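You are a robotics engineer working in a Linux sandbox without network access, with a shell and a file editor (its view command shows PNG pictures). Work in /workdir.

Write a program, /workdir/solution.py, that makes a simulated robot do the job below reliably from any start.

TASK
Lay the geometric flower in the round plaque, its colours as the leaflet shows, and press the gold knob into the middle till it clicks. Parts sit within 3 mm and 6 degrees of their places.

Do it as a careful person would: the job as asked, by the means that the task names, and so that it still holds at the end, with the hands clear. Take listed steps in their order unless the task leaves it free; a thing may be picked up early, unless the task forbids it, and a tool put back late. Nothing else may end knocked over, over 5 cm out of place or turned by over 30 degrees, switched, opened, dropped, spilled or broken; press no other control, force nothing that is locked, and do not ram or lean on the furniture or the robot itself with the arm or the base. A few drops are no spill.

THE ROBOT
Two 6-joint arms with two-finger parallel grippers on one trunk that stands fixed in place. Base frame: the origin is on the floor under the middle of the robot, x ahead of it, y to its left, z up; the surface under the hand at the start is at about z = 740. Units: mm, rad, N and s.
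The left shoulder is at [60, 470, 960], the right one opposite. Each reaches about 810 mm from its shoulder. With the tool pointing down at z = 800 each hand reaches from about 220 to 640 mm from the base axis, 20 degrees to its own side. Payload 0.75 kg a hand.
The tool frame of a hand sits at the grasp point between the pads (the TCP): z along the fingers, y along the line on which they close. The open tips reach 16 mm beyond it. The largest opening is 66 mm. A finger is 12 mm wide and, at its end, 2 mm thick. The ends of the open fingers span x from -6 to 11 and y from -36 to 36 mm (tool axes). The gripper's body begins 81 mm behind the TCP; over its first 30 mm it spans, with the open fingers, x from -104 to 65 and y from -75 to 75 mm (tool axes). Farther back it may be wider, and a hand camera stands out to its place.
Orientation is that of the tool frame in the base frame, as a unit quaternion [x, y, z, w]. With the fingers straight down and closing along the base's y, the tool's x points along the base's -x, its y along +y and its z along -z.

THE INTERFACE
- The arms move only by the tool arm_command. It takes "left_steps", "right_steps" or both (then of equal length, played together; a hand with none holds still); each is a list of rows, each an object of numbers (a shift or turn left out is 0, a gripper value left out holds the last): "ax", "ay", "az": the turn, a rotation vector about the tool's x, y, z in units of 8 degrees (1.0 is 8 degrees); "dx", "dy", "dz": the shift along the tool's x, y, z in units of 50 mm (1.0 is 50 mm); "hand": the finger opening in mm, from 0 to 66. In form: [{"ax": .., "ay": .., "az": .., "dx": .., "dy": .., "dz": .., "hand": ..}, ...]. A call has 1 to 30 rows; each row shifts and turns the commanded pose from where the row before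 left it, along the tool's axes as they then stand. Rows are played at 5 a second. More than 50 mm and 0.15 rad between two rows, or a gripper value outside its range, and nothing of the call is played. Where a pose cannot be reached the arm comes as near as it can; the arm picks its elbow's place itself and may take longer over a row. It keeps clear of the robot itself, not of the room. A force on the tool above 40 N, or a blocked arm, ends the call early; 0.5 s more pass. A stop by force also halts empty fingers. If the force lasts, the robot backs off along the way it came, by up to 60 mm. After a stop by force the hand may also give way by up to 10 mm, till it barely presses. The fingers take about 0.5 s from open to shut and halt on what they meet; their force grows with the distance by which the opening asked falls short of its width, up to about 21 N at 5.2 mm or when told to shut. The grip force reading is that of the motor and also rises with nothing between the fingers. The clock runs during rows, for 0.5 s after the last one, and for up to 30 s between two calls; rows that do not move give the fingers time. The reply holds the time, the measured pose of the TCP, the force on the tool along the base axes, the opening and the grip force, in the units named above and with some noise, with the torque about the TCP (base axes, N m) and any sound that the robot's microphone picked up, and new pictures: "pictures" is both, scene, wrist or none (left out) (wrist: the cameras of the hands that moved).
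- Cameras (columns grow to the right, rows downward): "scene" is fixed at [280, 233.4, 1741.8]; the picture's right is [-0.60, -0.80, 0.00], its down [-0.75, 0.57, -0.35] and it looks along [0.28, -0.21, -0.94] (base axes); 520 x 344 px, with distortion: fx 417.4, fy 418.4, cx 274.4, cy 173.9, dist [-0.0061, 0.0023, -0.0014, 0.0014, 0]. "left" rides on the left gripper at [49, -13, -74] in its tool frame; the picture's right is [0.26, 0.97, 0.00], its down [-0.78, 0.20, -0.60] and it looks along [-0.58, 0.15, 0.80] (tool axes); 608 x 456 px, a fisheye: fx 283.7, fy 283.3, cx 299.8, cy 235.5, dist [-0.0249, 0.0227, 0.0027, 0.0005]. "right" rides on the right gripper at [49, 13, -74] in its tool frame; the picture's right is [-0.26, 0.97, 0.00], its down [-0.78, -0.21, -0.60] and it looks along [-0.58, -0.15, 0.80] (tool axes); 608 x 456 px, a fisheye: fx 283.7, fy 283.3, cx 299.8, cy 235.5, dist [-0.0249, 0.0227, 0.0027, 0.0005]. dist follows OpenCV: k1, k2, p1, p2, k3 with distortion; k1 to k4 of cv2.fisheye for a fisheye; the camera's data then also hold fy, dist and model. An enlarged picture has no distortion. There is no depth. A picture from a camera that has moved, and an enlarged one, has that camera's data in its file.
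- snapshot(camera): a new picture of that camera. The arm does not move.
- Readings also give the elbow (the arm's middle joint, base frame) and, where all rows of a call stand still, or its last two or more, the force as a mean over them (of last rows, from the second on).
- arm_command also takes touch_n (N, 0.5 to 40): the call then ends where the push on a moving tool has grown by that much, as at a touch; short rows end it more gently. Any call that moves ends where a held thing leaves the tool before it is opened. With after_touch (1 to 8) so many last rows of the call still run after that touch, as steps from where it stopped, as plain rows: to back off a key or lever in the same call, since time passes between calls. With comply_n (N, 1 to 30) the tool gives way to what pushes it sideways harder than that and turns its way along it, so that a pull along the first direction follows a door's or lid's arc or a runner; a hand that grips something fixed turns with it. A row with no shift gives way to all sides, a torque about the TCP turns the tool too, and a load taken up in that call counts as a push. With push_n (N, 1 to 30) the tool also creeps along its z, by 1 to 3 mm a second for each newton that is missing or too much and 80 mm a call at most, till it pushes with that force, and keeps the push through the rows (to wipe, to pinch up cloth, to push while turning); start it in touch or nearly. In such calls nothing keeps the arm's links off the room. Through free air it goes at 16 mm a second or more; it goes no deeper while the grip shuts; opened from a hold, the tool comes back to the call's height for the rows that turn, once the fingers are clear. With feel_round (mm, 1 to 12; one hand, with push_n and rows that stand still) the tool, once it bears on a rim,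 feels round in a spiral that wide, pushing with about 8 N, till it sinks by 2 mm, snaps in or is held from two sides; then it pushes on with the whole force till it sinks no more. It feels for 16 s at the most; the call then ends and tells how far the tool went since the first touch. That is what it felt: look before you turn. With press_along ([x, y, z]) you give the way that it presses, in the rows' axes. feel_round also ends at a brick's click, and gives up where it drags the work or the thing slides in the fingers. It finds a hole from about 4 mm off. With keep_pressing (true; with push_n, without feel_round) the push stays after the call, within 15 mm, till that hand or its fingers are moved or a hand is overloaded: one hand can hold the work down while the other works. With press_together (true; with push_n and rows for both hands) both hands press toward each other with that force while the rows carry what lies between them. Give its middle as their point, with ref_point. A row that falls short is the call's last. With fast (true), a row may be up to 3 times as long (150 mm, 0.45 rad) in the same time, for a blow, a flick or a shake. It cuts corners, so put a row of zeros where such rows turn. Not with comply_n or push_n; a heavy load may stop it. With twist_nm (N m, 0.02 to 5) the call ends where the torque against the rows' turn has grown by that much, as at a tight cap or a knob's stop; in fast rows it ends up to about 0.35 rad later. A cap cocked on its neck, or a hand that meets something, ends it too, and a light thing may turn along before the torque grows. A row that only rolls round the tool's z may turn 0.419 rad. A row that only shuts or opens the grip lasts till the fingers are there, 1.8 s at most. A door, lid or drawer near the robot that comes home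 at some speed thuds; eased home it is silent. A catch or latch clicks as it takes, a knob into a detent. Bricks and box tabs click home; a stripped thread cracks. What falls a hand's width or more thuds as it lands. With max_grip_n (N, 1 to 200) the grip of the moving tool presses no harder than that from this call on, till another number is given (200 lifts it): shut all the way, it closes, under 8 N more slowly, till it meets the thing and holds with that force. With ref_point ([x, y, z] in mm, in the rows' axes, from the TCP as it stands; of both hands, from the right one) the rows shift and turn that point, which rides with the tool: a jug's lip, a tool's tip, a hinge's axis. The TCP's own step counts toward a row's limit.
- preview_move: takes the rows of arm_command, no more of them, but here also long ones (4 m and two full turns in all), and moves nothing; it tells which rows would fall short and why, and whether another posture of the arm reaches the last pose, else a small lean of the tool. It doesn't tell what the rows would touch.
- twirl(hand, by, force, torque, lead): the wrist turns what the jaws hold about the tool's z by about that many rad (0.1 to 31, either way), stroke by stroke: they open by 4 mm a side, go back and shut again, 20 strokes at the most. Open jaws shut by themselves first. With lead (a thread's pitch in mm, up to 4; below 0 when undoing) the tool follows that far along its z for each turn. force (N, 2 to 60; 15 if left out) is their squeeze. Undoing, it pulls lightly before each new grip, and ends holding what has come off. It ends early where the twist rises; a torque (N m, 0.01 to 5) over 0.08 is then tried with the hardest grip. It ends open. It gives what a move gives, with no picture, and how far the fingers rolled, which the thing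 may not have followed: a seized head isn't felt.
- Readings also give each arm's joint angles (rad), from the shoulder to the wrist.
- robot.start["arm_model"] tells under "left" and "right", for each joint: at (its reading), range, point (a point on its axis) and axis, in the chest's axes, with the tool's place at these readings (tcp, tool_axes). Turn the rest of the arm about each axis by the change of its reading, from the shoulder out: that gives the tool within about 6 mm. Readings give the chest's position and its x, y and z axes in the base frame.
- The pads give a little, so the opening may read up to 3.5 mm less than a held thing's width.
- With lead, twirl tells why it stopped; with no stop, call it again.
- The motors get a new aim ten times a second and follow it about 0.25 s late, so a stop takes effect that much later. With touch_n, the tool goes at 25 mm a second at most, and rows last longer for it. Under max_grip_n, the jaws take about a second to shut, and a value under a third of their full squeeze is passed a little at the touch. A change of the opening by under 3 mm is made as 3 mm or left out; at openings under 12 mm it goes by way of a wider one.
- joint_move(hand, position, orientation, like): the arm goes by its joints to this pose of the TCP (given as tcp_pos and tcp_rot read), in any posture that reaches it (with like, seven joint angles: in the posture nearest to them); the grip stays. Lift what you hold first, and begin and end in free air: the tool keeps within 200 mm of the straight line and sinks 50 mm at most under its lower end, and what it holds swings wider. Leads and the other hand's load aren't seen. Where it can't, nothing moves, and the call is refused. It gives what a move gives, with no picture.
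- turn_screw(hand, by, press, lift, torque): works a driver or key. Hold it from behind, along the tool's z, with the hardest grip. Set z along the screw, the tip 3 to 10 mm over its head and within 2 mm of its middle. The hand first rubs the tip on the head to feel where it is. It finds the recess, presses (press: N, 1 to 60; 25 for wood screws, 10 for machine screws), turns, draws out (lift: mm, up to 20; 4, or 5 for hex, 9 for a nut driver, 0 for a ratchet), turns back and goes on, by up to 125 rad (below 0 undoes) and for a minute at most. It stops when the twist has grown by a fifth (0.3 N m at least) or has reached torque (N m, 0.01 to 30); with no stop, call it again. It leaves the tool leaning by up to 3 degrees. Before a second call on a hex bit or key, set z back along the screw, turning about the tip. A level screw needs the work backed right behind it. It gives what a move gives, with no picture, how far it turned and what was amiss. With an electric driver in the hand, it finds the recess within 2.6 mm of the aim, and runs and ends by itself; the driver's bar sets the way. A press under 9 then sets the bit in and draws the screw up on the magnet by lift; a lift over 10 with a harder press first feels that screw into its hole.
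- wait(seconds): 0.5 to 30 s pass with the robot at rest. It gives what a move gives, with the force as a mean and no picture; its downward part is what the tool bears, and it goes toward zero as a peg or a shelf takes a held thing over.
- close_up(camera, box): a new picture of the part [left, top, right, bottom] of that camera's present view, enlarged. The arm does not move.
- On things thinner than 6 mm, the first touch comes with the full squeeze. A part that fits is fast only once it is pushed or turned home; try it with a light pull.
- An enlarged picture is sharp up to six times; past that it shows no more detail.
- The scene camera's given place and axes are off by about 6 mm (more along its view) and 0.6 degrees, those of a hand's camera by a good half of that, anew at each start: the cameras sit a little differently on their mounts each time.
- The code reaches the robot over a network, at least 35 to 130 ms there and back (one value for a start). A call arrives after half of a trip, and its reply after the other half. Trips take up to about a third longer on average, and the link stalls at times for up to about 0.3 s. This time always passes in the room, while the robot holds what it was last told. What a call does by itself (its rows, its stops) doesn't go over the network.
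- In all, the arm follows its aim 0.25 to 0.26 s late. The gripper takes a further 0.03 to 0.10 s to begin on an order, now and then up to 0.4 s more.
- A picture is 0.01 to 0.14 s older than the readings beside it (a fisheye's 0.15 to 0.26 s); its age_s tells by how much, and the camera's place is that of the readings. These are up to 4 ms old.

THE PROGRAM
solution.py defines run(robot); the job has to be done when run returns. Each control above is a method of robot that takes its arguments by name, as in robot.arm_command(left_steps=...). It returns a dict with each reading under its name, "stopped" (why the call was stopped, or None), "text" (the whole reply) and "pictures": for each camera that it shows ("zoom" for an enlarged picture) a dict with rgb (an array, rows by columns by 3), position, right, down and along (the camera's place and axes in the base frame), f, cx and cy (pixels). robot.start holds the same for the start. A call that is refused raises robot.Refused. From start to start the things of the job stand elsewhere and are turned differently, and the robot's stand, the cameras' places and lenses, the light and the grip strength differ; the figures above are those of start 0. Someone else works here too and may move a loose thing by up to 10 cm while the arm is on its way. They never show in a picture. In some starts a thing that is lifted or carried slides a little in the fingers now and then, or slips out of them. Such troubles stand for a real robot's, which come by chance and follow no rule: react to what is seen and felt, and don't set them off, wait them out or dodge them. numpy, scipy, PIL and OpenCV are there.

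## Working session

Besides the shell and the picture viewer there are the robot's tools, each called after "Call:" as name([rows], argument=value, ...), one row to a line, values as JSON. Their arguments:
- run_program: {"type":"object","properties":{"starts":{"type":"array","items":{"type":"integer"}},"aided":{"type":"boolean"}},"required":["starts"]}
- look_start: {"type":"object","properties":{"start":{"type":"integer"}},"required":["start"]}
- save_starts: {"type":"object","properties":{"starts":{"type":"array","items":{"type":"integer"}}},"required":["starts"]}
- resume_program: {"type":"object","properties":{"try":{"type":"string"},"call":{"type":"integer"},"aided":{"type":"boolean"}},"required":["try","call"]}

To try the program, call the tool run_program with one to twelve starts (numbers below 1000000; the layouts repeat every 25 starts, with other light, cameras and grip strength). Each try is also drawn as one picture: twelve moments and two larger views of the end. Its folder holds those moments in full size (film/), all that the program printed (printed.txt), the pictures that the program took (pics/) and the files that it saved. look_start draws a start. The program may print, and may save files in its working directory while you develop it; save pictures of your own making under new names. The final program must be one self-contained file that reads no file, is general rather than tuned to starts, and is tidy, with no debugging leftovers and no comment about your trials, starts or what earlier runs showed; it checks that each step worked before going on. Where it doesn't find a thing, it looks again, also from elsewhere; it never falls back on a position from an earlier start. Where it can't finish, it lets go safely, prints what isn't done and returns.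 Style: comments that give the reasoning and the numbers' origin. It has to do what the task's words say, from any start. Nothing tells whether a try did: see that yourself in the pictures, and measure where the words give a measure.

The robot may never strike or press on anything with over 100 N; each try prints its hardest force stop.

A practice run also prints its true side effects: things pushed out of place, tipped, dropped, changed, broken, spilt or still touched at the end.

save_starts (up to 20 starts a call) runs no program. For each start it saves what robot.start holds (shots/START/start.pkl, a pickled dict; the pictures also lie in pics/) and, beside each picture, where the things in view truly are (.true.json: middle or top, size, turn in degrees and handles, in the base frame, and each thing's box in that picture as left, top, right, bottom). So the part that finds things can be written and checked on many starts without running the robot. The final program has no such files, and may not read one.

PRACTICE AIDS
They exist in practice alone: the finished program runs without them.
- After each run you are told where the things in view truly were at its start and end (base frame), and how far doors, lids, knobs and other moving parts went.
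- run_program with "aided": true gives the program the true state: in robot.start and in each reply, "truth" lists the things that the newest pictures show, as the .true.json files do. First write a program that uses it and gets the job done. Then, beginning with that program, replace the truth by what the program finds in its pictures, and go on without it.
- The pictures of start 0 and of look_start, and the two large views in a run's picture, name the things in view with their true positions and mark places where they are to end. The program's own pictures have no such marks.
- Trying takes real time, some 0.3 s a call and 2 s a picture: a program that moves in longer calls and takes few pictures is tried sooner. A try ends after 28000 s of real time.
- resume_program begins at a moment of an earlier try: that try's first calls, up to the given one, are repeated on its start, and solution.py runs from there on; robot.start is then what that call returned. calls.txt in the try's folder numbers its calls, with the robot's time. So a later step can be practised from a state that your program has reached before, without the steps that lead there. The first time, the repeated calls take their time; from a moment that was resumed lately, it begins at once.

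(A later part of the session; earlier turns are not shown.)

```bash
cd /workdir/dev; cat src/10_geom.py src/20_shapes.py src/50_arm.py
```

```text
import math

import cv2
import numpy as np
from scipy.optimize import least_squares
from scipy.spatial.transform import Rotation

EX, EY, EZ = np.eye(3)


def unit(v):
    return v / np.linalg.norm(v, axis=-1, keepdims=True)


def turn(vector):
    """Rotation matrix of a rotation vector."""
    return cv2.Rodrigues(np.array(vector, float))[0]


def turn_vector(matrix):
    return Rotation.from_matrix(matrix).as_rotvec()


def wrap(angle, period=2 * math.pi):
    return (angle + period / 2) % period - period / 2


def heading(v):
    return math.atan2(v[1], v[0])


def level(angle):
    """Horizontal unit vector with this heading."""
    return np.array([math.cos(angle), math.sin(angle), 0.0])


class Pose:
    """A rigid transform: a @ b chains two, a(points) moves points."""

    def __init__(self, R=np.eye(3), p=(0, 0, 0)):
        self.R, self.p = np.array(R, float), np.array(p, float)

    @staticmethod
    def flat(x, y, z, yaw=0.0):
        return Pose(turn(EZ * yaw), (x, y, z))

    def __matmul__(self, other):
        return Pose(self.R @ other.R, self.R @ other.p + self.p)

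    def __call__(self, points):
        return np.asarray(points, float) @ self.R.T + self.p

    def inv(self):
        return Pose(self.R.T, -self.R.T @ self.p)

    def shifted(self, by):
        return Pose(self.R, self.p + by)

    @property
    def yaw(self):
        return heading(self.R[:, 0])

    @property
    def tilt(self):
        return math.acos(np.clip(self.R[2, 2], -1, 1))


class Picture:
    """A picture with its lens model; pose maps camera axes (right, down, along) to the base."""

    def __init__(self, data, white=None):
        self.rgb, self.white = data["rgb"], white
        u, _, vt = np.linalg.svd(np.array([data["right"], data["down"], data["along"]], float).T)
        self.pose = Pose(u @ vt, data["position"])
        self.focal = np.array([data["f"], data.get("fy", data["f"])], float)
        self.middle = np.array([data["cx"], data["cy"]], float)
        self.fisheye = data.get("model") == "fisheye"
        self.dist = np.array(data.get("dist", np.zeros(5)), float)

    def pixels(self, points):
        """Pixels of points given in the camera's frame."""
        xy, z, k = points[..., :2], points[..., 2:], self.dist
        if self.fisheye:
            r = np.linalg.norm(xy, axis=-1, keepdims=True) + 1e-9
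            t = np.arctan2(r, z)
            s = t * t
            xy = xy / r * t * (1 + s * (k[0] + s * (k[1] + s * (k[2] + s * k[3]))))
        else:
            xy = xy / np.maximum(z, 1e-3)
            if k.any():
                s = (xy * xy).sum(-1, keepdims=True)
                skew = np.array([k[3], k[2]])
                xy = xy * (1 + s * (k[0] + s * (k[1] + s * k[4])) + 2 * (xy @ skew)[..., None]) + s * skew
        return xy * self.focal + self.middle

    def sample(self, image, points):
        """Values of the image where a 2-d array of camera-frame points appears; 0 outside."""
        uv = np.clip(self.pixels(points), -9, 9999).astype(np.float32)
        return cv2.remap(image, uv[..., 0], uv[..., 1], cv2.INTER_LINEAR)


class TopView:
    """A picture redrawn on the xy plane of a frame that is given in the camera's frame."""

    def __init__(self, picture, frame, xs, ys, pitch):
        self.corner, self.pitch = np.array([xs[0], ys[0]], float), pitch
        x, y = np.meshgrid(np.arange(xs[0], xs[1], pitch), np.arange(ys[0], ys[1], pitch))
        self.xy = np.stack([x, y], -1)
        self.rgb = picture.sample(picture.rgb, frame(np.stack([x, y, 0 * x], -1))).astype(np.float32)

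    def place(self, column, row):
        return self.corner + self.pitch * np.array([column, row])
def mirrored(half):
    """Anticlockwise outline from its upper half, which starts and ends on the x axis."""
    half = np.array(half, float)
    return np.vstack([half, half[-2:0:-1] * [1, -1]])


def regular(radius, corners, phase=0.0):
    a = phase + np.arange(corners) * 2 * math.pi / corners
    return radius * np.c_[np.cos(a), np.sin(a)]


def edge_normals(outline):
    along = unit(np.roll(outline, -1, 0) - outline)
    return np.c_[along[:, 1], -along[:, 0]]


def grown(outline, by):
    """The outline with each edge moved outward."""
    n = edge_normals(outline)
    before = np.roll(n, 1, 0)
    return outline + by * (n + before) / (1 + (n * before).sum(1, keepdims=True))


def lifted(xy, z=0.0):
    return np.c_[xy, np.full(len(xy), z)]


def along_edge(a, b, pitch, margin):
    """Points on a line, kept off its ends, where corners blur the edge."""
    length = np.linalg.norm(b - a)
    count = max(1, int((length - 2 * margin) / pitch) + 1)
    s = np.linspace(margin, length - margin, count) if count > 1 else np.array([length / 2])
    return a + s[:, None] * (b - a) / length


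PLAQUE_RADIUS, PLAQUE_HEIGHT, POCKET_DEPTH = 124.0, 22.0, 6.0
TABLE_Z = 740.0
PLAQUE_Z = TABLE_Z + PLAQUE_HEIGHT
SLIM_POCKET = mirrored([(28.64, 0), (19.18, 8.45), (8.02, 13.01), (-8.02, 13.01), (-19.18, 8.45), (-28.64, 0)])
WIDE_POCKET = mirrored([(20.45, 0), (15.31, 11.26), (7.1, 18.44), (-7.1, 18.44), (-36.83, 0)])
KNOB_HOLE = regular(14.89, 12, math.pi / 12)
SLIM_RING, WIDE_RING = 51.52, 95.2
SIXTH = math.pi / 3
POCKETS = ([(SLIM_POCKET, Pose.flat(*level(k * SIXTH) * SLIM_RING, k * SIXTH)) for k in range(6)]
           + [(WIDE_POCKET, Pose.flat(*level((k + .5) * SIXTH) * WIDE_RING, (k + .5) * SIXTH)) for k in range(6)]
           + [(KNOB_HOLE, Pose())])
class Trouble(Exception):
    """A step did not go as planned."""


POINTING_DOWN = np.diag([-1.0, 1.0, -1.0])
FINGERTIP = np.array([0.0, 0.0, 16.0])
# Outer points of the hand in the tool's frame: the fingers' rails, the camera, the box opposite, the wrist.
GRIPPER_BODY = np.array([(x, y * side, z) for side in (-1, 1) for x, y, z in
                         ((25, 75, -81), (-25, 75, -81), (65, 25, -74), (-104, 30, -100), (40, 40, -160), (-40, 40, -160))])
STAND_FRONT, STAND_TOP = 172.0, 875.0


def swing(start, end):
    """The shortest rotation from one unit vector to another."""
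    axis = np.cross(start, end)
    return turn(axis * math.atan2(np.linalg.norm(axis), start @ end) / (np.linalg.norm(axis) + 1e-12))


def tool_axes(yaw, fingers=-EZ):
    """Tool orientation with the fingers along a vector and the camera looking toward yaw."""
    return swing(-EZ, fingers) @ turn(EZ * yaw) @ POINTING_DOWN


def tool_yaw(R):
    return heading(-(swing(R[:, 2], -EZ) @ R)[:, 0])


class Arm:
    def __init__(self, robot, side):
        self.robot, self.side = robot, side
        start = robot.start
        model = start["arm_model"][side]
        points = np.array(model["point"])
        self.shoulder = points[1] + start["chest position"]
        self.upper, self.fore, self.hand = (
            np.linalg.norm(b - a) for a, b in ((points[1], points[3]), (points[3], points[5]), (points[5], model["tcp"])))
        upper_arm = unit(points[3] - points[1])
        self.lowest_elbow = math.asin(upper_arm[2]) - (model["range"][1][1] - model["at"][1])
        self.errors = np.zeros(15)
        self.calibrated, self.white = False, None
        self.take(start)
        self.aim = self.read
        self.mount = self.read.inv() @ Picture(start["pictures"][side]).pose

    def take(self, reply):
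        self.reply = reply
        self.read = Pose(Rotation.from_quat(reply[self.side + "_tcp_rot"]).as_matrix(), reply[self.side + "_tcp_pos"])
        self.width = reply[self.side + "_width"]
        self.force = np.array(reply[self.side + "_contact_force"])

    def wrist(self, pose):
        return pose.p - self.hand * pose.R[:, 2]

    def stretch(self, pose):
        return np.linalg.norm(self.wrist(pose) - self.shoulder)

    def bearing(self, point):
        return heading(np.asarray(point)[:2] - self.shoulder[:2])

    def roll(self, pose):
        return wrap(tool_yaw(pose.R) - self.bearing(self.wrist(pose)))

    def joints(self, pose):
        """A point and the direction of each joint's axis, with the elbow up."""
        wrist = self.wrist(pose)
        span = self.stretch(pose)
        out = (wrist - self.shoulder) / span
        across = unit(np.cross(EZ, out))
        along = min((span ** 2 + self.upper ** 2 - self.fore ** 2) / (2 * span), self.upper - 1)
        elbow = self.shoulder + along * out + math.sqrt(self.upper ** 2 - along ** 2) * np.cross(out, across)
        forearm, fingers = unit(wrist - elbow), pose.R[:, 2]
        return [(self.shoulder, EZ), (self.shoulder, across), (elbow, across),
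                (wrist, forearm), (wrist, unit(np.cross(forearm, fingers))), (wrist, fingers)]

    def within_reach(self, read, margin=0.0):
        """Whether the joints can take this pose; margin is an angle left to the shoulder's stop."""
        if self.stretch(read) > self.upper + self.fore - 6 or abs(self.roll(read)) > 2.9 - 3 * margin:
            return False
        body = read(GRIPPER_BODY)
        if ((body[:, 0] < STAND_FRONT) & (body[:, 2] < STAND_TOP)).any():
            return False
        elbow = self.joints(read)[2][0]
        return math.asin((elbow[2] - self.shoulder[2]) / self.upper) > self.lowest_elbow + 0.01 + margin

    def reaches(self, pose, margin=0.04):
        return self.within_reach(self.reading(pose), margin)

    def reaching(self, point, yaw=None, margin=0.06, least=0.0):
        """A tool pose at this point that leans outward no more than it has to."""
        out = self.bearing(point)
        for lean in np.arange(least, 0.8, 0.035):
            fingers = math.sin(lean) * level(out) - math.cos(lean) * EZ
            pose = Pose(tool_axes(out if yaw is None else yaw, fingers), point)
            if self.reaches(pose, margin):
                return pose
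        raise Trouble(f"a place is beyond the {self.side} arm's reach")

    def correction(self, read, errors):
        fix = Pose(p=errors[6:9])
        for (point, axis), angle in zip(self.joints(read), errors[:6]):
            R = turn(axis * angle)
            fix = fix @ Pose(R, point - R @ point)
        return fix

    def true(self, read):
        return self.correction(read, self.errors) @ read

    def reading(self, pose):
        read = pose
        for _ in range(3):
            read = self.correction(read, self.errors).inv() @ pose
        return read

    def camera_mount(self, errors):
        return Pose(turn(errors[9:12]) @ self.mount.R, self.mount.p + errors[12:15])

    @property
    def pose(self):
        return self.true(self.read)

    @property
    def lag(self):
        return self.read.p - self.aim.p

    def route(self, start, end, step):
        """Poses on a straight line; the roll is blended against the arm's plane, so never through its stop."""
        rolls = self.roll(start), self.roll(end)
        lean = turn_vector(swing(start.R[:, 2], end.R[:, 2]))
        swung = abs(wrap(self.bearing(self.wrist(end)) - self.bearing(self.wrist(start))) + rolls[1] - rolls[0])
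        count = max(1, math.ceil(np.linalg.norm(end.p - start.p) / step), math.ceil(math.hypot(swung, np.linalg.norm(lean)) / 0.115))
        poses = []
        for s in np.arange(1, count + 1) / count:
            p, fingers = start.p + s * (end.p - start.p), turn(s * lean) @ start.R[:, 2]
            yaw = self.bearing(p - self.hand * fingers) + rolls[0] + s * (rolls[1] - rolls[0])
            poses.append(Pose(tool_axes(yaw, fingers), p))
        return poses

    def rows(self, aims):
        """Rows of arm_command that lead through these aims, one a row unless a step is too long."""
        rows, last = [], self.aim
        for aim in aims:
            step = last.inv() @ aim
            spin = turn_vector(step.R)
            parts = max(1, math.ceil(np.linalg.norm(spin) / 0.145), math.ceil(np.linalg.norm(step.p) / 48))
            for k in range(parts):
                values = np.r_[turn(-spin * k / parts) @ step.p / 50, np.degrees(spin) / 8] / parts
                rows.append(dict(zip(("dx", "dy", "dz", "ax", "ay", "az"), map(float, values))))
            last = aim
        return rows

    def play(self, aims, grip=None, rest=0):
        play({self: aims}, grip, rest)

    def move(self, *poses, step=35, grip=None, rest=0):
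        aims = [self.aim]
        for pose in poses:
            aims += self.route(aims[-1], self.reading(pose), step)
        self.play(aims[1:], grip, rest)

    def aim_for(self, pose):
        """The aim that brings the tool to this pose if it goes on trailing as it does now."""
        read = self.reading(pose)
        return Pose(self.aim.R @ self.read.R.T @ read.R, read.p - self.lag)

    def steer(self, pose, step=10, grip=None):
        self.play(self.route(self.aim, self.aim_for(pose), step), grip, rest=3)

    def come_down(self, pose, start=24):
        """Steer to a pose, but by way of a point above it, so that every joint ends on the same side of its friction."""
        aim = self.aim_for(pose)
        out = self.bearing(aim.p)
        side = level(out + math.pi / 2)
        first = Pose(turn(EZ * 0.02 + level(out) * 0.015) @ aim.R, aim.p + EZ * start - 6 * level(out) - 3 * side)
        self.play(self.route(self.aim, first, 30) + [first, aim.shifted(EZ * 12), aim.shifted(EZ * 5), aim], rest=3)

    def set_grip(self, width):
        self.play([], width, rest=2)

    def look(self, box=None):
        """A picture of the hand's camera; its pose is the true one as far as it is known."""
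        if box is None:
            picture = Picture(self.robot.snapshot(camera=self.side)["pictures"][self.side], self.white)
        else:
            picture = Picture(self.robot.close_up(camera=self.side, box=box)["pictures"]["zoom"], self.white)
        picture.read = picture.pose @ self.mount.inv()
        picture.tool = self.true(picture.read)
        picture.pose = picture.tool @ self.camera_mount(self.errors)
        return picture


def play(moves, grip=None, rest=0):
    """Send one arm or both through their aims; rest rows of standing still let them catch up."""
    rows = {arm: arm.rows(aims) for arm, aims in moves.items()}
    count = max(map(len, rows.values())) + rest
    for arm_rows in rows.values():
        arm_rows += [{"dx": 0.0} for _ in range(count - len(arm_rows))]
        if grip is not None:
            arm_rows[0]["hand"] = float(grip)
    robot = next(iter(moves)).robot
    for k in range(0, count, 30):
        reply = robot.arm_command(**{arm.side + "_steps": rows[arm][k:k + 30] for arm in moves})
        for arm in moves:
            arm.take(reply)
        if reply["stopped"] or "out of reach" in reply["text"]:
            for arm in moves:
                arm.aim = arm.read
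            raise Trouble(reply["stopped"] or "a hand fell short of its way")
    for arm, aims in moves.items():
        arm.aim = aims[-1] if aims else arm.aim
```

```bash
cd /workdir/dev; cat src/55_calib.py src/60_scene.py src/70_job.py
```

```text
def nearest_turn(pose, yaw):
    """The same plaque pose, turned by sixths so that its yaw is nearest to this one."""
    return pose @ Pose.flat(0, 0, 0, SIXTH * round(wrap(yaw - pose.yaw) / SIXTH))


def see_plaque(picture, expected, ranges=(25, 130)):
    """The plaque's pose in the base frame as this picture has it, or None."""
    to_camera = picture.pose.inv()
    for span in ranges:
        guess = expected
        if span:
            guess = search_plaque(picture, expected.p[2], *(expected.p[k] + np.array([-span, span]) for k in (0, 1)))
        pose, agree = fit_plaque(picture, to_camera @ guess, (5, 4, 4, 2.5, 1.5, 0.8, 0.6) if span else (3, 2, 1.2, 0.8, 0.6))
        found = picture.pose @ pose
        if agree >= 130 and found.tilt < 0.15 and abs(found.p[2] - expected.p[2]) < 25:
            return nearest_turn(found, expected.yaw)
    return None


def fit_errors(arm, views, touch, plaque):
    """Joint offsets, base shift and camera mount that make all views agree on one plaque pose."""
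    spread = np.r_[[0.04] * 6, [6.0] * 3, 0.007, 0.007, 0.001, [3.0] * 3]

    def misses(errors):
        mount, out = arm.camera_mount(errors), []
        for read, seen in views:
            camera = arm.correction(read, errors) @ read @ mount
            expected = plaque @ seen.inv()
            out += [(camera.p - expected.p) / 0.5, turn_vector(camera.R @ expected.R.T) / 0.002]
        tips = (mount @ touch).inv()(FINGERTIP)
        return np.concatenate(out + [[tips[2] / 0.1], errors / spread])

    fit = least_squares(misses, arm.errors, x_scale=spread, loss="soft_l1", f_scale=2)
    return fit.x, fit.fun[:6 * len(views)].reshape(-1, 6)


def grout_white(picture, plaque):
    """What white looks like to this camera: the lightest pixels of the mosaic are its grout."""
    rgb = TopView(picture, picture.pose.inv() @ plaque, (-85, 85), (-85, 85), 0.7).rgb.reshape(-1, 3)
    return rgb[rgb.min(1) >= np.percentile(rgb.min(1), 94)].mean(0)


def flattened(plaque):
    return Pose.flat(*plaque.p[:2], PLAQUE_Z, plaque.yaw)


def calibrate(arm, plaque):
    """Find where the hand and its camera truly are, from six views of the plaque and one touch on it."""
    arm.errors = np.zeros(15)
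    bearing = arm.bearing(plaque.p)
    out, side = level(bearing), level(bearing + math.pi / 2)
    middle = plaque.p - out * max(0, (plaque.p - arm.shoulder) @ out - 545)
    views = []

    def view(expected):
        picture = arm.look()
        seen = see_plaque(picture, expected, (30,))
        if seen is None:
            raise Trouble("the plaque is not where it was seen")
        views.append((picture.read, picture.pose.inv() @ seen))
        return picture, seen

    for ahead, aside, height, roll, lean in ((-40, 0, 130, 0, 0), (0, 60, 90, -2, 0), (20, 0, 80, 0, 0.25),
                                             (0, -60, 90, 2, 0), (-70, 0, 70, 0.6, -0.1), (0, 0, 70, -0.6, 0)):
        point = middle + ahead * out + aside * side + height * EZ
        point[0] = max(point[0], 300)
        arm.move(arm.reaching(point, bearing + roll, 0.03, lean), grip=66, rest=3)
        picture, seen = view(plaque)
        if len(views) == 1:
            arm.white = grout_white(picture, seen)
    # The olive ring has flat tiles 30 mm wide between the pockets. The aim lies 16 mm under them:
    # enough for sure touch with a hand that is known to about 10 mm, and about 10 N.
    spots = [p for p in (seen(89 * level(k * SIXTH)) for k in range(6)) if p[0] > 300]
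    spot = min(spots, key=lambda p: np.linalg.norm(p - arm.shoulder))
    top = arm.reaching(spot + EZ * 16, heading(seen.p - spot), 0.1)
    top = top.shifted(spot - top(FINGERTIP))
    arm.move(top.shifted(EZ * 35), grip=20)
    arm.move(top.shifted(-EZ * 16), step=6, rest=3)
    pressed = arm.lag[2]
    view(plaque)
    touch = views.pop()[1]
    arm.move(top.shifted(EZ * 70), grip=66)
    errors, misses = fit_errors(arm, views, touch, plaque)
    if pressed < 9 or abs(misses).max() > 8:
        raise Trouble("the views of the plaque do not agree")
    arm.errors, arm.calibrated = errors, True
    print(arm.side, 'dq', f2(np.degrees(errors[:6])), 'shift', f1(errors[6:9]), 'cam', f2(np.degrees(errors[9:12])), f1(errors[12:]), 'res', f1(abs(misses).max(0)), 'pressed', f1(pressed), f1(arm.white))
class SceneCamera:
    """The fixed camera. Its given pose is put right once, by the plaque lying level on the table."""

    def __init__(self, robot):
        self.robot, self.fix, self.white = robot, Pose(), None
        self.whole = Picture(robot.start["pictures"]["scene"])

    def look(self, points=None):
        """The whole view, or the part around these points enlarged."""
        if points is None:
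            data = self.robot.snapshot(camera="scene")["pictures"]["scene"]
        else:
            uv = self.whole.pixels((self.fix @ self.whole.pose).inv()(points))
            size = np.array(self.whole.rgb.shape[1::-1])
            low = np.clip(uv.min(0), 0, size - 40)
            box = np.r_[low, np.clip(uv.max(0), low + 40, size)]
            data = self.robot.close_up(camera="scene", box=[int(v) for v in box])["pictures"]["zoom"]
        picture = Picture(data, self.white)
        picture.pose = self.fix @ picture.pose
        return picture

    def area(self, xs, ys):
        return self.look(np.array([(x, y, TABLE_Z + 14) for x in xs for y in ys]))

    def plaque(self):
        rough = search_plaque(self.look(), PLAQUE_Z, np.array([250, 700]), np.array([-280, 320]))
        picture = self.area(*(rough.p[k] + np.array([-135, 135]) for k in (0, 1)))
        pose, agree = fit_plaque(picture, picture.pose.inv() @ rough, (6, 5, 4, 4, 2.5, 1.5, 0.8, 0.6))
        seen = picture.pose @ pose
        if agree < 200 or seen.tilt > 0.1 or abs(seen.p[2] - PLAQUE_Z) > 45:
            return None
        eye = picture.pose.p
        along = (seen.p - eye) * (PLAQUE_Z - seen.p[2]) / (seen.p[2] - eye[2])
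        if self.white is None:
            self.white = grout_white(picture, seen)
            self.fix = flattened(seen.shifted(along)) @ seen.inv()
        return flattened(seen.shifted(along))

    def parts(self):
        """All parts in view, as (kind, rough pose), from three enlarged strips of the table."""
        found = []
        for middle in (-370, 0, 370):
            xs, ys = (215, 730), (middle - 230, middle + 230)
            picture = self.area(xs, ys)
            for colour in ("yellow", "teal", "blue", "green"):
                found += spot_parts(picture, colour, xs, ys)
        parts = []
        for kind, pose, _ in sorted(found, key=lambda f: -f[2]):
            if all(np.linalg.norm(pose.p[:2] - other.p[:2]) > 24 for _, other in parts):
                parts.append((kind, pose))
        return parts

    def wood(self, plaque):
        """Points of the boards."""
        picture = self.look()
        view = TopView(picture, picture.pose.inv() @ Pose.flat(0, 0, TABLE_Z + 6), (230, 730), (-480, 560), 5.0)
        r, g, b = np.moveaxis(np.log(view.rgb / self.white + 0.04), -1, 0)
        mask = (r - g > 0.06) & (b - g < -0.12) & (np.linalg.norm(view.xy - plaque.p[:2], axis=2) > PLAQUE_RADIUS + 8)
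        return view.xy[cv2.morphologyEx(mask.astype(np.uint8), cv2.MORPH_OPEN, np.ones((4, 4))) > 0]


def parking_poses(arm, eye):
    """Folded poses of an arm, first those that hide least of the work from the eye."""
    work = np.array([[530, 330], [530, 110], [530, -110], [530, -330], [370, 0]])

    def hidden(pose):
        elbow = arm.joints(pose)[2][0]
        points = np.array([pose.p, pose([-104, 0, -95]), arm.wrist(pose), (elbow + arm.wrist(pose)) / 2, elbow])
        shadow = eye + (points - eye) * (eye[2] - TABLE_Z) / np.maximum(eye[2] - points[:, 2:], 1)
        return np.maximum(0, 300 - np.linalg.norm(shadow[:, None, :2] - work, axis=2)).sum()

    bearings = -np.sign(arm.shoulder[1]) * np.radians([0, 25, 50, 70])
    return sorted((Pose(tool_axes(b), arm.shoulder + 220 * level(b) + EZ * 80) for b in bearings), key=hidden)
TIP_HEIGHT = 8.0
CARRY_Z = PLAQUE_Z + 36
TILT = 0.09
CLOSE_VIEW = [170, 70, 430, 330]


def grasp_pose(flip, pitch):
    """The tool in a part's frame: pads on its flats, leaning along its length."""
    R = turn(EY * pitch) @ tool_axes(flip)
    return Pose(R, EZ * (TIP_HEIGHT + 3 * abs(math.sin(pitch))) - R @ FINGERTIP)


def raised(pose, z):
    """A tool pose moved straight up or down so that its fingertips are at this height."""
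    return pose.shifted(EZ * (z - pose(FINGERTIP)[2]))


def segment_distances(points, a, b):
    s = np.clip((points - a) @ (b - a) / ((b - a) @ (b - a) + 1e-9), 0, 1)
    return np.linalg.norm(points - a - s[:, None] * (b - a), axis=1)


class Job:
    def __init__(self, robot):
        self.robot = robot
        self.arms = self.left, self.right = Arm(robot, "left"), Arm(robot, "right")
        self.scene = SceneCamera(robot)
        self.parked = set()
        self.plaque = None
        self.loose, self.seated = [], {}

    # Moving about

    def lift(self, arm):
        pose = arm.true(arm.aim)
        if pose(FINGERTIP)[2] < CARRY_Z + TIP_HEIGHT:
            arm.move(raised(pose, CARRY_Z + TIP_HEIGHT + 4), step=15)

    def park(self, arm, choice=0):
        if arm in self.parked and not choice:
            return
        self.lift(arm)
        home = parking_poses(arm, self.scene.whole.pose.p)[choice]
        # Never lower than the start on the way: beside the table there may be furniture.
        arm.play(arm.route(arm.aim, home.shifted(EZ * max(0, arm.aim.p[2] - home.p[2])), 45) + [home], rest=2)
        self.parked.add(arm)

    def unpark(self, arm):
        if arm in self.parked:
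            self.parked.remove(arm)
            point = np.array([380, 0.6 * arm.shoulder[1], 940])
            arm.move(Pose(tool_axes(arm.bearing(point)), point), step=45)

    def use(self, arm):
        """Clear the way for this arm."""
        self.park(self.right if arm is self.left else self.left)
        self.unpark(arm)
        return arm

    def travel(self, arm, pose, grip=None):
        """Over everything on the table to a point above this pose."""
        self.lift(arm)
        arm.move(raised(pose, max(pose(FINGERTIP)[2], CARRY_Z + TIP_HEIGHT)), step=40, grip=grip)

    # Looking

    def survey(self):
        for arm in self.arms:
            self.park(arm)
        plaque = self.scene.plaque()
        if plaque is None:
            raise Trouble("the plaque is not in sight")
        self.plaque = nearest_turn(plaque, self.plaque.yaw) if self.plaque else plaque
        self.loose = self.scene.parts()
        self.wood = self.scene.wood(plaque)

    def obstacles(self, but=None):
        outlines = [pose(lifted(kind.outline))[:, :2] for kind, pose in self.loose if pose is not but]
        return np.vstack([self.wood] + outlines)

    # The plaque

    def working_place(self):
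        """Where the plaque should lie for the arms to reach all pockets, with a free way there."""
        obstacles = self.obstacles()

        def cost(goal):
            gap = segment_distances(obstacles, self.plaque.p[:2], goal).min(initial=999) - PLAQUE_RADIUS
            far = max(np.linalg.norm(goal - self.left.shoulder[:2]) + SLIM_RING + 20,
                      np.linalg.norm(goal - self.right.shoulder[:2]) + WIDE_RING)
            return far + 2 * max(0, 14 - gap)

        return min((np.array([x, y], float) for x in range(362, 400, 6) for y in range(-60, 70, 5)), key=cost)

    def tips_at(self, arm, tips, travel):
        """A pose with the fingertips at a point, from which they can also be moved by travel.

        The hand's narrow camera side faces the other hand.
        """
        far = max((tips, tips + travel), key=lambda p: np.linalg.norm(p - arm.shoulder))
        pose = arm.reaching(far + EZ * 16, np.sign(arm.shoulder[1]) * math.pi / 2, 0.08)
        return pose.shifted(tips - pose(FINGERTIP))

    def draw_plaque(self, goal):
        """Draw the plaque to a goal with the closed fingertips of each hand in an outer pocket."""
        travel = np.r_[goal - self.plaque.p[:2], 0]
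        free = [k for k in range(6, 12) if k not in self.seated]
        spots = {k: POCKETS[k][1]([8, 0, 0]) for k in free}
        pairs = [(a, b) for a in free for b in free if (self.plaque(spots[a]) - self.plaque(spots[b]))[1] > 150]
        if not pairs:
            raise Trouble("the plaque has no free pockets to be drawn by")
        pair = min(pairs, key=lambda pair: sum(np.linalg.norm(self.plaque(spots[k]) - arm.shoulder) for k, arm in zip(pair, self.arms)))
        for arm in self.arms:
            if not arm.calibrated:
                calibrate(self.use(arm), self.plaque)
        for k, arm in zip(pair, self.arms):
            self.unpark(arm)
            self.travel(arm, self.tips_at(arm, self.plaque(spots[k]) + EZ * 50, travel), grip=66)
        for k, arm in zip(pair, self.arms):
            arm.move(self.tips_at(arm, self.plaque(spots[k]) + EZ * 25, travel), step=15, rest=3)
            seen = see_plaque(arm.look(), self.plaque, (0, 25))
            if seen is None or np.linalg.norm(seen.p - self.plaque.p) > 20:
                raise Trouble("the plaque has been moved")
            rim = self.tips_at(arm, seen(spots[k]), travel)
            arm.set_grip(0)
            arm.come_down(rim.shifted(EZ * 4))
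            arm.steer(rim.shifted(-EZ * (POCKET_DEPTH + 1)), step=5)
            if arm.pose.p[2] > rim.p[2] - 3:
                raise Trouble("the fingers missed the plaque's pocket")
        self.slide(travel + 8 * unit(travel))

    def slide(self, travel):
        """Move both hands by the same way against the plaque's friction, about 15 N.

        One arm alone is too soft across its plane for that; two brace each other. They still trail,
        so each stroke adds what is missing. The load is taken off before the fingers are lifted.
        """
        def middle():
            return (self.left.pose(FINGERTIP) + self.right.pose(FINGERTIP)) / 2 * [1, 1, 0]

        start, way, length = middle(), unit(travel), np.linalg.norm(travel)
        for _ in range(int(length / 20) + 5):
            done = (middle() - start) @ way
            print('   slide', f1(middle()), [(f1(a.pose(FINGERTIP)[2]), f1(a.lag), f1(a.force)) for a in self.arms])
            if done > length - 3 or max(np.linalg.norm(arm.lag) for arm in self.arms) > 55:
                break
            stroke = start + way * min(length, done + 30) - middle()
            play({arm: [arm.aim.shifted(stroke * k / 3) for k in (1, 2, 3)] for arm in self.arms}, rest=2)
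        play({arm: arm.route(arm.aim, arm.read.shifted(-3 * way), 15) for arm in self.arms}, rest=2)
        play({arm: [arm.aim.shifted(EZ * z) for z in (15, 30, 45, 60)] for arm in self.arms})

    # Parts

    def find(self, arm, kind, rough, reach=60):
        """The part's pose as the hand's camera sees it now, or None."""
        picture = arm.look()
        xs, ys = (rough.p[k] + np.array([-reach - 40, reach + 40]) for k in (0, 1))
        spotted = [pose for _, pose, _ in spot_parts(picture, kind.colour, xs, ys) if np.linalg.norm((pose.p - rough.p)[:2]) < reach]
        for start in [rough] + sorted(spotted, key=lambda pose: np.linalg.norm(pose.p - rough.p)):
            pose, share = measure_part(picture, kind, start)
            if share > (0.6 if kind is KNOB else 0.72):
                return pose
        return None

    def pick(self, arm, kind, pose, grasp):
        opening = min(66, kind.width + 16)
        self.travel(arm, pose @ grasp, opening)
        arm.move((pose @ grasp).shifted(EZ * 20), step=12, rest=3)
        seen = self.find(arm, kind, pose, 15)
        if seen is None:
            raise Trouble(f"a {kind.name} is not where it was")
        seen = seen @ Pose.flat(0, 0, 0, wrap(pose.yaw - seen.yaw) - wrap(pose.yaw - seen.yaw, 2 * math.pi / kind.turns))
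        target = (seen if seen.tilt > 0.07 else Pose.flat(*seen.p, seen.yaw)) @ grasp
        arm.come_down(target.shifted(EZ * 12))
        arm.steer(target, step=6)
        print('   pick err', f1(arm.pose.p - target.p))
        expected = arm.pose.inv() @ target @ grasp.inv()
        arm.set_grip(0)
        if arm.width < kind.width - 5:
            raise Trouble(f"the fingers closed beside a {kind.name}")
        self.lift(arm)
        return Pose(grasp.R.T, expected.p * [1, 0, 1])
```

```bash
cd /workdir/dev; cat src/30_plaque.py src/40_parts.py
```

```text
def peak_offsets(response, steps):
    """Place and height of each row's highest peak, refined by a parabola."""
    rows = np.arange(len(response))
    k = np.clip(response.argmax(1), 1, len(steps) - 2)
    a, b, c = (response[rows, k + d] for d in (-1, 0, 1))
    fine = np.clip(0.5 * (a - c) / np.minimum(a - 2 * b + c, -1e-9), -1, 1)
    return steps[k] + fine * (steps[1] - steps[0]), b, k


def solve_pose(picture, pose, points, tangents, seen, weights, slack, prior=None):
    """Gauss-Newton steps that lay model edges on the pixels where they were seen.

    Misses are reckoned in mm at the thing and count less and less beyond slack. prior(pose) gives
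    further rows (jacobian, residual) for a shift and a turn about the pose's origin.
    """
    for _ in range(4):
        x = pose(points)
        uv = picture.pixels(x)
        t = picture.pixels(x + 0.1 * tangents @ pose.R.T) - uv
        n = np.c_[t[:, 1], -t[:, 0]] / (np.linalg.norm(t, axis=1, keepdims=True) + 1e-9)
        g = np.stack([((picture.pixels(x + 0.01 * e) - uv) * n).sum(1) * 100 for e in np.eye(3)], 1)
        scale = np.linalg.norm(g, axis=1) + 1e-9
        miss = ((seen - uv) * n).sum(1) / scale
        jac = np.c_[g, np.cross(x - pose.p, g)] / scale[:, None]
        w = weights / (1 + (miss / slack) ** 2) ** 2
        h = jac.T @ (jac * w[:, None]) + np.diag([1e-3] * 3 + [1.0] * 3)
        b = jac.T @ (w * miss)
        if prior:
            pj, pr = prior(pose)
            h, b = h + pj.T @ pj, b + pj.T @ pr
        step = np.linalg.solve(h, b)
        pose = Pose(turn(step[3:]) @ pose.R, pose.p + step[:3])
    return pose, miss


def plaque_edges():
    """Sample points with tangents: pocket rims (dark to white), then the middles of grout lines."""
    rims, lines = [], []
    for outline, place in POCKETS:
        corners = place(lifted(outline))
        for a, b in zip(corners, np.roll(corners, -1, 0)):
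            rims += [(p, unit(b - a)) for p in along_edge(a, b, 3.5, 1.8)]
    for k in range(24):
        ray = level(k * SIXTH / 4)
        spans = {0: [(84, 96), (103, 117)], 2: [(26, 52)]}.get(k % 4, [(62, 75), (82, 96), (103, 117)])
        for start, end in spans:
            lines += [(p, ray) for p in along_edge(ray * start, ray * end, 4, 0)]
    for k in range(6):
        for radius, degrees in ((78.5, (7, 10, 13)), (99.45, (3, 6, 9, 12)), (55.1, (20, 24))):
            for a in k * SIXTH + np.radians(np.r_[degrees, -np.array(degrees)]):
                lines.append((radius * level(a), level(a + math.pi / 2)))
    both = np.array(rims + lines)
    return both[:, 0], both[:, 1], np.arange(len(both)) >= len(rims)


PLAQUE_POINTS, PLAQUE_TANGENTS, IS_GROUT = plaque_edges()


def fit_plaque(picture, pose, reaches=(4, 2.5, 1.5, 0.8, 0.6), prior=None):
    """Pose of the plaque's top in the camera's frame, and the number of edge points that agree.

    White grout is bright in all three channels and every tile is dark in one, so the darkest
    channel shows the lines best.
    """
    white = picture.rgb.min(2).astype(np.float32)
    normals = np.cross(PLAQUE_TANGENTS, EZ)
    pitch, pad = 0.15, 10
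    for reach in reaches:
        steps = pitch * np.arange(-int(reach / pitch) - pad, int(reach / pitch) + pad + 1)
        profile = picture.sample(white, pose(PLAQUE_POINTS[:, None] + normals[:, None] * steps[:, None]))
        profile = cv2.GaussianBlur(profile, (13, 1), 1.7)

        def at(k):
            return profile[:, pad + k:profile.shape[1] - pad + k]

        ridge = at(0) + (at(3) + at(-3)) / 2 - at(9) - at(-9) - abs(at(9) - at(-9)) / 2
        response = np.where(IS_GROUT[:, None], ridge / 2, at(2) - at(-2))
        offset, strength, k = peak_offsets(response, steps[pad:-pad])
        crest = profile[np.arange(len(k)), k + pad + np.where(IS_GROUT, 0, 6)]
        bright = np.percentile(crest, 90) + 1
        good = (strength > 0.05 * bright) & (crest > 0.55 * bright)
        if good.sum() < 30:
            return pose, 0
        seen = picture.pixels(pose(PLAQUE_POINTS + normals * offset[:, None]))
        weights = good * np.where(IS_GROUT, 0.4, 1.0)
        pose, miss = solve_pose(picture, pose, PLAQUE_POINTS, PLAQUE_TANGENTS, seen, weights, 0.1 + 0.4 * reach, prior)
    distance = np.linalg.norm(pose.p)
    return pose, int((good & (abs(miss) < max(0.25, 0.4 * distance / picture.focal[0]))).sum())


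def tile_features(rgb):
    """Blue-yellow, green and brightness, such that the light's strength drops out."""
    r, g, b = np.moveaxis(np.log(rgb + 8), -1, 0)
    return np.stack([np.clip(b - r, -0.6, 0.4), 2 * np.clip(g - (r + b) / 2, -0.1, 0.25), 0.6 * (r + g + b) / 3], -1)


def draw_plaque(yaw, pitch):
    """The mosaic from above, in flat colours."""
    half = int(PLAQUE_RADIUS / pitch)
    x, y = np.meshgrid(*[np.arange(-half, half + 1) * pitch] * 2)
    r, beside = np.hypot(x, y), abs(wrap(np.arctan2(y, x) - yaw, SIXTH)) > SIXTH / 4
    green, blue, olive, pocket = (100, 116, 100), (90, 105, 113), (112, 107, 66), (78, 72, 66)
    rgb = np.zeros(x.shape + (3,), np.uint8)
    rgb[:] = blue
    rgb[(r < 55) | ((r > 99) & beside)] = green
    rgb[(r > 78) & (r < 99)] = olive
    for outline, place in POCKETS:
        corners = (Pose.flat(0, 0, 0, yaw) @ place)(lifted(outline))[:, :2] / pitch + half
        cv2.fillConvexPoly(rgb, np.round(corners * 16).astype(np.int32), pocket, cv2.LINE_AA, 4)
    features = tile_features(cv2.GaussianBlur(rgb.astype(np.float32), (0, 0), 0.8))
    inside = r < PLAQUE_RADIUS - 5
    return ((features - features[inside].mean(0)) * inside[..., None]).astype(np.float32)


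def search_plaque(picture, z, xs, ys, pitch=2.5):
    """Best match of the drawn mosaic with the plaque's middle in these ranges, as a base pose."""
    margin = np.array([-1, 1]) * (PLAQUE_RADIUS + pitch)
    view = TopView(picture, picture.pose.inv() @ Pose.flat(0, 0, z), xs + margin, ys + margin, pitch)
    lit = (view.rgb.max(2) > 0.45 * np.percentile(view.rgb.max(2), 90)).astype(np.float32)[..., None]
    features = tile_features(view.rgb)
    mean = cv2.GaussianBlur(features * lit, (0, 0), 25 / pitch) / (cv2.GaussianBlur(lit, (0, 0), 25 / pitch)[..., None] + 1e-3)
    features = (np.clip(features - mean, -0.3, 0.3) * lit).astype(np.float32)
    best = None
    for yaw in np.arange(15) * SIXTH / 15:
        drawn = draw_plaque(yaw, pitch)
        _, score, _, (column, row) = cv2.minMaxLoc(cv2.matchTemplate(features, drawn, cv2.TM_CCORR))
        if best is None or score > best[0]:
            half = len(drawn) // 2
            best = score, Pose.flat(*view.place(column + half, row + half), z, yaw)
    return best[1]
BEVEL = 0.25


class Kind:
    """A sort of part: an upright prism with its origin in the middle of its bottom, between its flats."""

    def __init__(self, name, colour, outline, height, turns):
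        self.name, self.colour, self.outline, self.height = name, colour, outline, height
        self.top = lifted(grown(outline, -BEVEL), height)
        self.turns = turns  # it looks the same after a turn by 2 pi / turns
        self.width = np.ptp(outline[:, 1])
        self.normals = edge_normals(outline)

    def silhouette(self, eye):
        """Corners of its outline as seen from a point, both in its own frame."""
        facing = ((eye[:2] - self.outline) * self.normals).sum(1) > 0
        corners = []
        for k, (bottom, top) in enumerate(zip(lifted(self.outline), self.top)):
            corners.append(bottom if facing[k - 1] else top)
            if facing[k] != facing[k - 1]:
                corners.append(bottom if facing[k] else top)
        return np.array(corners)


# A petal is half a millimetre smaller all round than its pocket.
SLIM, WIDE = grown(SLIM_POCKET, -0.5), grown(WIDE_POCKET, -0.5)
YELLOW = Kind("yellow petal", "yellow", SLIM, 16.6, 2)
TEAL = Kind("teal petal", "teal", SLIM, 16.6, 2)
BLUE = Kind("blue petal", "blue", WIDE, 16.6, 1)
GREEN = Kind("green petal", "green", WIDE, 16.6, 1)
KNOB = Kind("gold knob", "yellow", regular(14.0, 32, math.pi / 32), 16.6, 32)
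KINDS = (YELLOW, TEAL, BLUE, GREEN, KNOB)


def colour_margin(rgb, white, colour):
    """How far each pixel lies inside a part's range of colour (below 0: outside).

    Ratios of channels don't change with shade. The bounds run between the parts and the nearest
    other things: wood and olive tiles for yellow, the grey-blue table, the pale green tiles.
    """
    r, g, b = np.moveaxis(np.log(rgb / white + 0.04), -1, 0)
    red, blue = r - g, b - g
    bounds = {"yellow": (-blue - 0.75, 3 * red),
              "teal": (-red - 0.38, 2 * (0.22 - blue), 3 * (blue + 0.17)),
              "blue": (-red - 0.3, 1.5 * (blue - 0.25)),
              "green": (2 * (-red - 0.06), 2 * (-blue - 0.12), -g - 0.3)}[colour]
    return np.minimum.reduce(bounds).astype(np.float32)


def colour_contrast(rgb, colour):
    """A measure that drops where one passes from such a part to anything around it."""
    weights = {"yellow": (1, 0, -1), "teal": (-1, 1, 0), "blue": (-1, 0, 1), "green": (-1.9, 1.6, -0.2)}[colour]
    return np.log(rgb + 5) @ np.float32(weights)


def near(expected, frame, spreads):
    """Prior for solve_pose: a pose is near the expected one, within these spreads of shift and turn
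    along the axes of a frame. Edge points count as good to 0.3 mm, as their errors go together."""
    jac = 0.3 / np.array(spreads, float)[:, None] * np.kron(np.eye(2), frame.T)

    def rows(pose):
        return jac, jac @ np.r_[expected.p - pose.p, turn_vector(expected.R @ pose.R.T)]
    return rows


def fit_part(picture, kind, pose, reaches, prior):
    """Pose of a part in the camera's frame from its silhouette, and the share of it that agrees."""
    rgb = picture.rgb.astype(np.float32)
    grain = np.linalg.norm(pose.p) / picture.focal[0]
    pitch, pad = max(0.1, grain / 3), 8
    for reach in reaches:
        eye = pose.inv().p
        corners = kind.silhouette(eye)
        edge = [(p, unit(b - a)) for a, b in zip(corners, np.roll(corners, -1, 0)) for p in along_edge(a, b, 1.5, 1.0)]
        points, tangents = np.array(edge).transpose(1, 0, 2)
        outward = unit(np.cross(tangents, eye - points))
        count = math.ceil(max(reach, 1.5 * grain) / pitch) + pad
        steps = pitch * np.arange(-count, count + 1)
        strip = picture.sample(rgb, pose(points[:, None] + outward[:, None] * steps[:, None]))
        # The mean over a millimetre of edge on each side takes out most of the grain.
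        for shift in (-0.5, 0.5):
            strip += picture.sample(rgb, pose((points + shift * tangents)[:, None] + outward[:, None] * steps[:, None]))
        strip = cv2.GaussianBlur(strip / 3, (9, 1), 1.3)
        contrast = colour_contrast(strip, kind.colour)
        inner, outer = slice(pad - 3, -pad - 3), slice(pad + 3, -pad + 3)
        drop = contrast[:, inner] - contrast[:, outer]
        # A logarithm moves a blurred edge to its dark side; the plain change of colour does not.
        change = np.linalg.norm(strip[:, inner] - strip[:, outer], axis=2)
        if kind is KNOB and reach < 3:
            # Its sides mirror their surroundings, so the colour fades a millimetre short of the edge.
            drop = np.maximum(drop, 0.2)
        offset, _, k = peak_offsets(np.maximum(drop, 0) * change ** (1 if reach < 3 else 0.3), steps[pad:-pad])
        rows = np.arange(len(k))
        own = colour_margin(strip[rows, k], picture.white, kind.colour) > (-0.55 if kind is KNOB else -0.3)
        good = own & (drop[rows, k] > 0.17) & (change[rows, k] > 3) & (strip[rows, k + 2 * pad - 1].sum(1) > 0)
        if good.sum() < 12:
            return pose, 0.0
        seen = picture.pixels(pose(points + outward * offset[:, None]))
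        pose, miss = solve_pose(picture, pose, points, tangents, seen, good * 1.0, 0.15 + 0.5 * max(reach, grain), prior)
    return pose, float((good & (abs(miss) < max(0.3, 0.7 * grain))).mean())


def match_part(view, mask, kind, eye):
    """Best place for a part's silhouette on a mask of its colour: score (1 is a full match), xy, yaw."""
    best = (-9,)
    size = int(110 / view.pitch) | 1
    for yaw in np.arange(0, 2 * math.pi / kind.turns, 0.2):
        part = Pose.flat(0, 0, -kind.height / 2, yaw)
        corners = part(kind.silhouette(part.inv()(eye)))
        flat = eye[:2] + (corners[:, :2] - eye[:2]) * eye[2] / (eye[2] - corners[:, 2:])
        drawn = np.zeros((size, size), np.uint8)
        flat -= 0.7 * view.pitch * unit(flat)  # a polygon is drawn with its edge's pixels
        cv2.fillConvexPoly(drawn, np.int32(16 * (flat / view.pitch + size // 2)), 1, 8, 4)
        rim = cv2.dilate(drawn, np.ones((7, 7), np.uint8)) - drawn
        weights = (drawn / drawn.sum() - 0.7 * rim / rim.sum()).astype(np.float32)
        scores = cv2.matchTemplate(np.pad(mask, size // 2), weights, cv2.TM_CCORR)
        _, score, _, place = cv2.minMaxLoc(scores)
        if score > best[0]:
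            best = score, place, yaw, drawn
    return best


def spot_parts(picture, colour, xs, ys, pitch=1.2):
    """Rough base poses of the parts of one colour in an area: a list of (kind, pose, score)."""
    z = TABLE_Z + 14
    view = TopView(picture, picture.pose.inv() @ Pose.flat(0, 0, z), xs, ys, pitch)
    mask = (colour_margin(cv2.GaussianBlur(view.rgb, (0, 0), 0.7), picture.white, colour) > 0).astype(np.uint8)
    mask = cv2.morphologyEx(cv2.morphologyEx(mask, cv2.MORPH_CLOSE, np.ones((3, 3))), cv2.MORPH_OPEN, np.ones((3, 3)))
    count, labels, boxes, middles = cv2.connectedComponentsWithStats(mask)
    found = []
    for k in range(1, count):
        left, top, width, height, _ = boxes[k]
        blob = np.pad(labels[top:top + height, left:left + width] == k, 8).astype(np.float32)
        eye = picture.pose.p - np.r_[view.place(*middles[k]), z]
        # Parts that touch in the picture make one blob: take them off it one by one.
        while 350 < blob.sum() * pitch ** 2 < 9000:
            (score, (column, row), yaw, drawn), kind = max(
                ((match_part(view, blob, kind, eye), kind) for kind in KINDS if kind.colour == colour), key=lambda m: m[0][0])
            if score < 0.45:
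                break
            found.append((kind, Pose.flat(*view.place(left - 8 + column, top - 8 + row), z - kind.height / 2, yaw), score))
            half = len(drawn) // 2
            cover = np.zeros(np.add(blob.shape, 2 * half), np.uint8)
            cover[row:row + len(drawn), column:column + len(drawn)] = cv2.dilate(drawn, np.ones((5, 5), np.uint8))
            blob *= 1 - cover[half:-half, half:-half]
    return found


FREE = 1e3


def measure_part(picture, kind, rough):
    """A loose part's base pose from a rough one, and the share of its silhouette that agrees.

    It is first held level, which keeps the fit on its track, and then let tilt as over a board's edge.
    """
    to_camera = picture.pose.inv()
    pose = to_camera @ rough
    spin = 0.1 if kind is KNOB else FREE
    pose, _ = fit_part(picture, kind, pose, (7, 5, 3), near(pose, to_camera.R, (FREE, FREE, 0.4, 0.01, 0.01, spin)))
    prior = near(Pose(to_camera.R @ turn(EZ * (picture.pose @ pose).yaw), pose.p), to_camera.R, (FREE, FREE, 6, 0.2, 0.2, spin))
    pose, share = fit_part(picture, kind, pose, (3, 2.5, 1.5, 1, 0.7), prior)
    return picture.pose @ pose, share


def measure_held(picture, kind, expected):
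    """A held part's pose in the tool's frame, and the share of its silhouette that agrees.

    The pads centre it and keep it upright between them; it can still slide and pitch.
    """
    tool = picture.pose.inv() @ picture.tool
    pose = tool @ expected
    spin = 0.1 if kind is KNOB else 0.05
    pose, _ = fit_part(picture, kind, pose, (6, 4, 3), near(pose, tool.R, (FREE, 0.3, 1, 0.002, 0.005, 0.005)))
    pose, share = fit_part(picture, kind, pose, (3, 2.5, 1.5, 1, 0.7, 0.5), near(tool @ expected, tool.R, (FREE, 1.5, 6, 0.008, 0.05, spin)))
    return tool.inv() @ pose, share
```

```bash
cd /workdir; ls runs; ls runs/013_start13 | head; sed -n 1,12p runs/013_start13/calls.txt | cut -c1-400; cat dev/mot.py | head -60
```

```text
002_start1
003_start1
004_start1
005_start1
006_start13
006_start4
007_start13
008_start4
009_start1
009_start13
009_start4
009_start7
010_start1
010_start12
010_start15
010_start16
010_start2
010_start3
010_start5
010_start7
010_start8
010_start9
011_start13
012_start13
013_start13
calls.txt
film
film.png
log.pkl
pics
printed.txt
solution.py
1 3.0 s arm_command
2 5.5 s arm_command
3 5.6 s snapshot
4 5.8 s close_up
5 5.9 s close_up
6 6.2 s close_up
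7 6.4 s close_up
8 6.6 s snapshot
9 8.5 s arm_command
10 10.9 s arm_command
11 10.9 s snapshot
12 15.8 s arm_command
import pickle, math
from scipy.spatial.transform import Rotation as Rot
DOWN=np.diag([-1.,1.,-1.])
def rv(v): return Rot.from_rotvec(v).as_matrix()
def Rz(a): return rv([0,0,a])
def tool(yaw,lean=0.0,lean_dir=0.0):
    return rv(lean*np.array([math.sin(lean_dir),-math.cos(lean_dir),0]))@Rz(yaw)@DOWN
LOG=[]
class Arm:
    def __init__(s,robot,side):
        s.robot=robot; s.side=side; s.read(robot.start); s.cp=s.p.copy(); s.cR=s.R.copy()
    def read(s,r):
        s.r=r; s.p=np.array(r[s.side+'_tcp_pos']); s.R=Rot.from_quat(r[s.side+'_tcp_rot']).as_matrix()
        s.F=np.array(r[s.side+'_contact_force']); s.w=r[s.side+'_width']; s.q=np.array(r[s.side+'_joint angles'])
    def rows(s,p,R,step=30,astep=0.12,hand=None,hold=0):
        p=np.array(p,float); w=Rot.from_matrix(s.cR.T@R).as_rotvec()
        n=max(1,math.ceil(np.linalg.norm(p-s.cp)/step),math.ceil(np.linalg.norm(w)/astep))
        rows=[]; Rk=s.cR
        for k in range(n):
            d=Rk.T@(p-s.cp)/n/50; a=np.degrees(w/n)/8
            row=dict(dx=d[0],dy=d[1],dz=d[2],ax=a[0],ay=a[1],az=a[2]); 
            if hand is not None: row['hand']=hand
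            rows.append({k:float(v) for k,v in row.items()}); Rk=Rk@rv(w/n)
        return rows+[{'dx':0.0}]*hold
    def go(s,p,R=None,step=30,astep=0.12,hand=None,hold=0,tag='',**kw):
        R=s.cR if R is None else R
        rows=s.rows(p,R,step,astep,hand,hold)
        while rows:
            k2=dict(kw)
            if len(rows)>30: k2.pop('pictures',None)
            r=s.robot.arm_command(**{s.side+'_steps':rows[:30]},**k2); rows=rows[30:]
        s.read(r); s.cp=np.array(p,float); s.cR=R
        if r['stopped']: print('   STOP',r['stopped'],s.p); s.cp=s.p.copy(); s.cR=s.R.copy()
        e=np.degrees(Rot.from_matrix(s.R@R.T).as_rotvec())
        print(tag,s.side,'t',r['time_s'],'cmd',np.round(s.cp,1),'err',np.round(s.p-s.cp,1),'rot',np.round(e,2),'F',s.F,'w',s.w,r[s.side+'_grip_force'],r['stopped'], [k for k in r if not k.startswith(('left','right','chest')) and k not in ('time_s','text','stopped','pictures','truth')])
        LOG.append((tag,s.side,s.cp.copy(),R,r))
        return r
def zoom(robot,cam,box,tag=''):
    r=robot.close_up(camera=cam,box=box); LOG.append((tag,cam,None,None,r)); return r
def dump(): pickle.dump(LOG,open('log.pkl','wb'))
def truth(r,name): return [t for t in (r['truth']['things'] if isinstance(r['truth'],dict) else r['truth']) if t['name']==name]
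```

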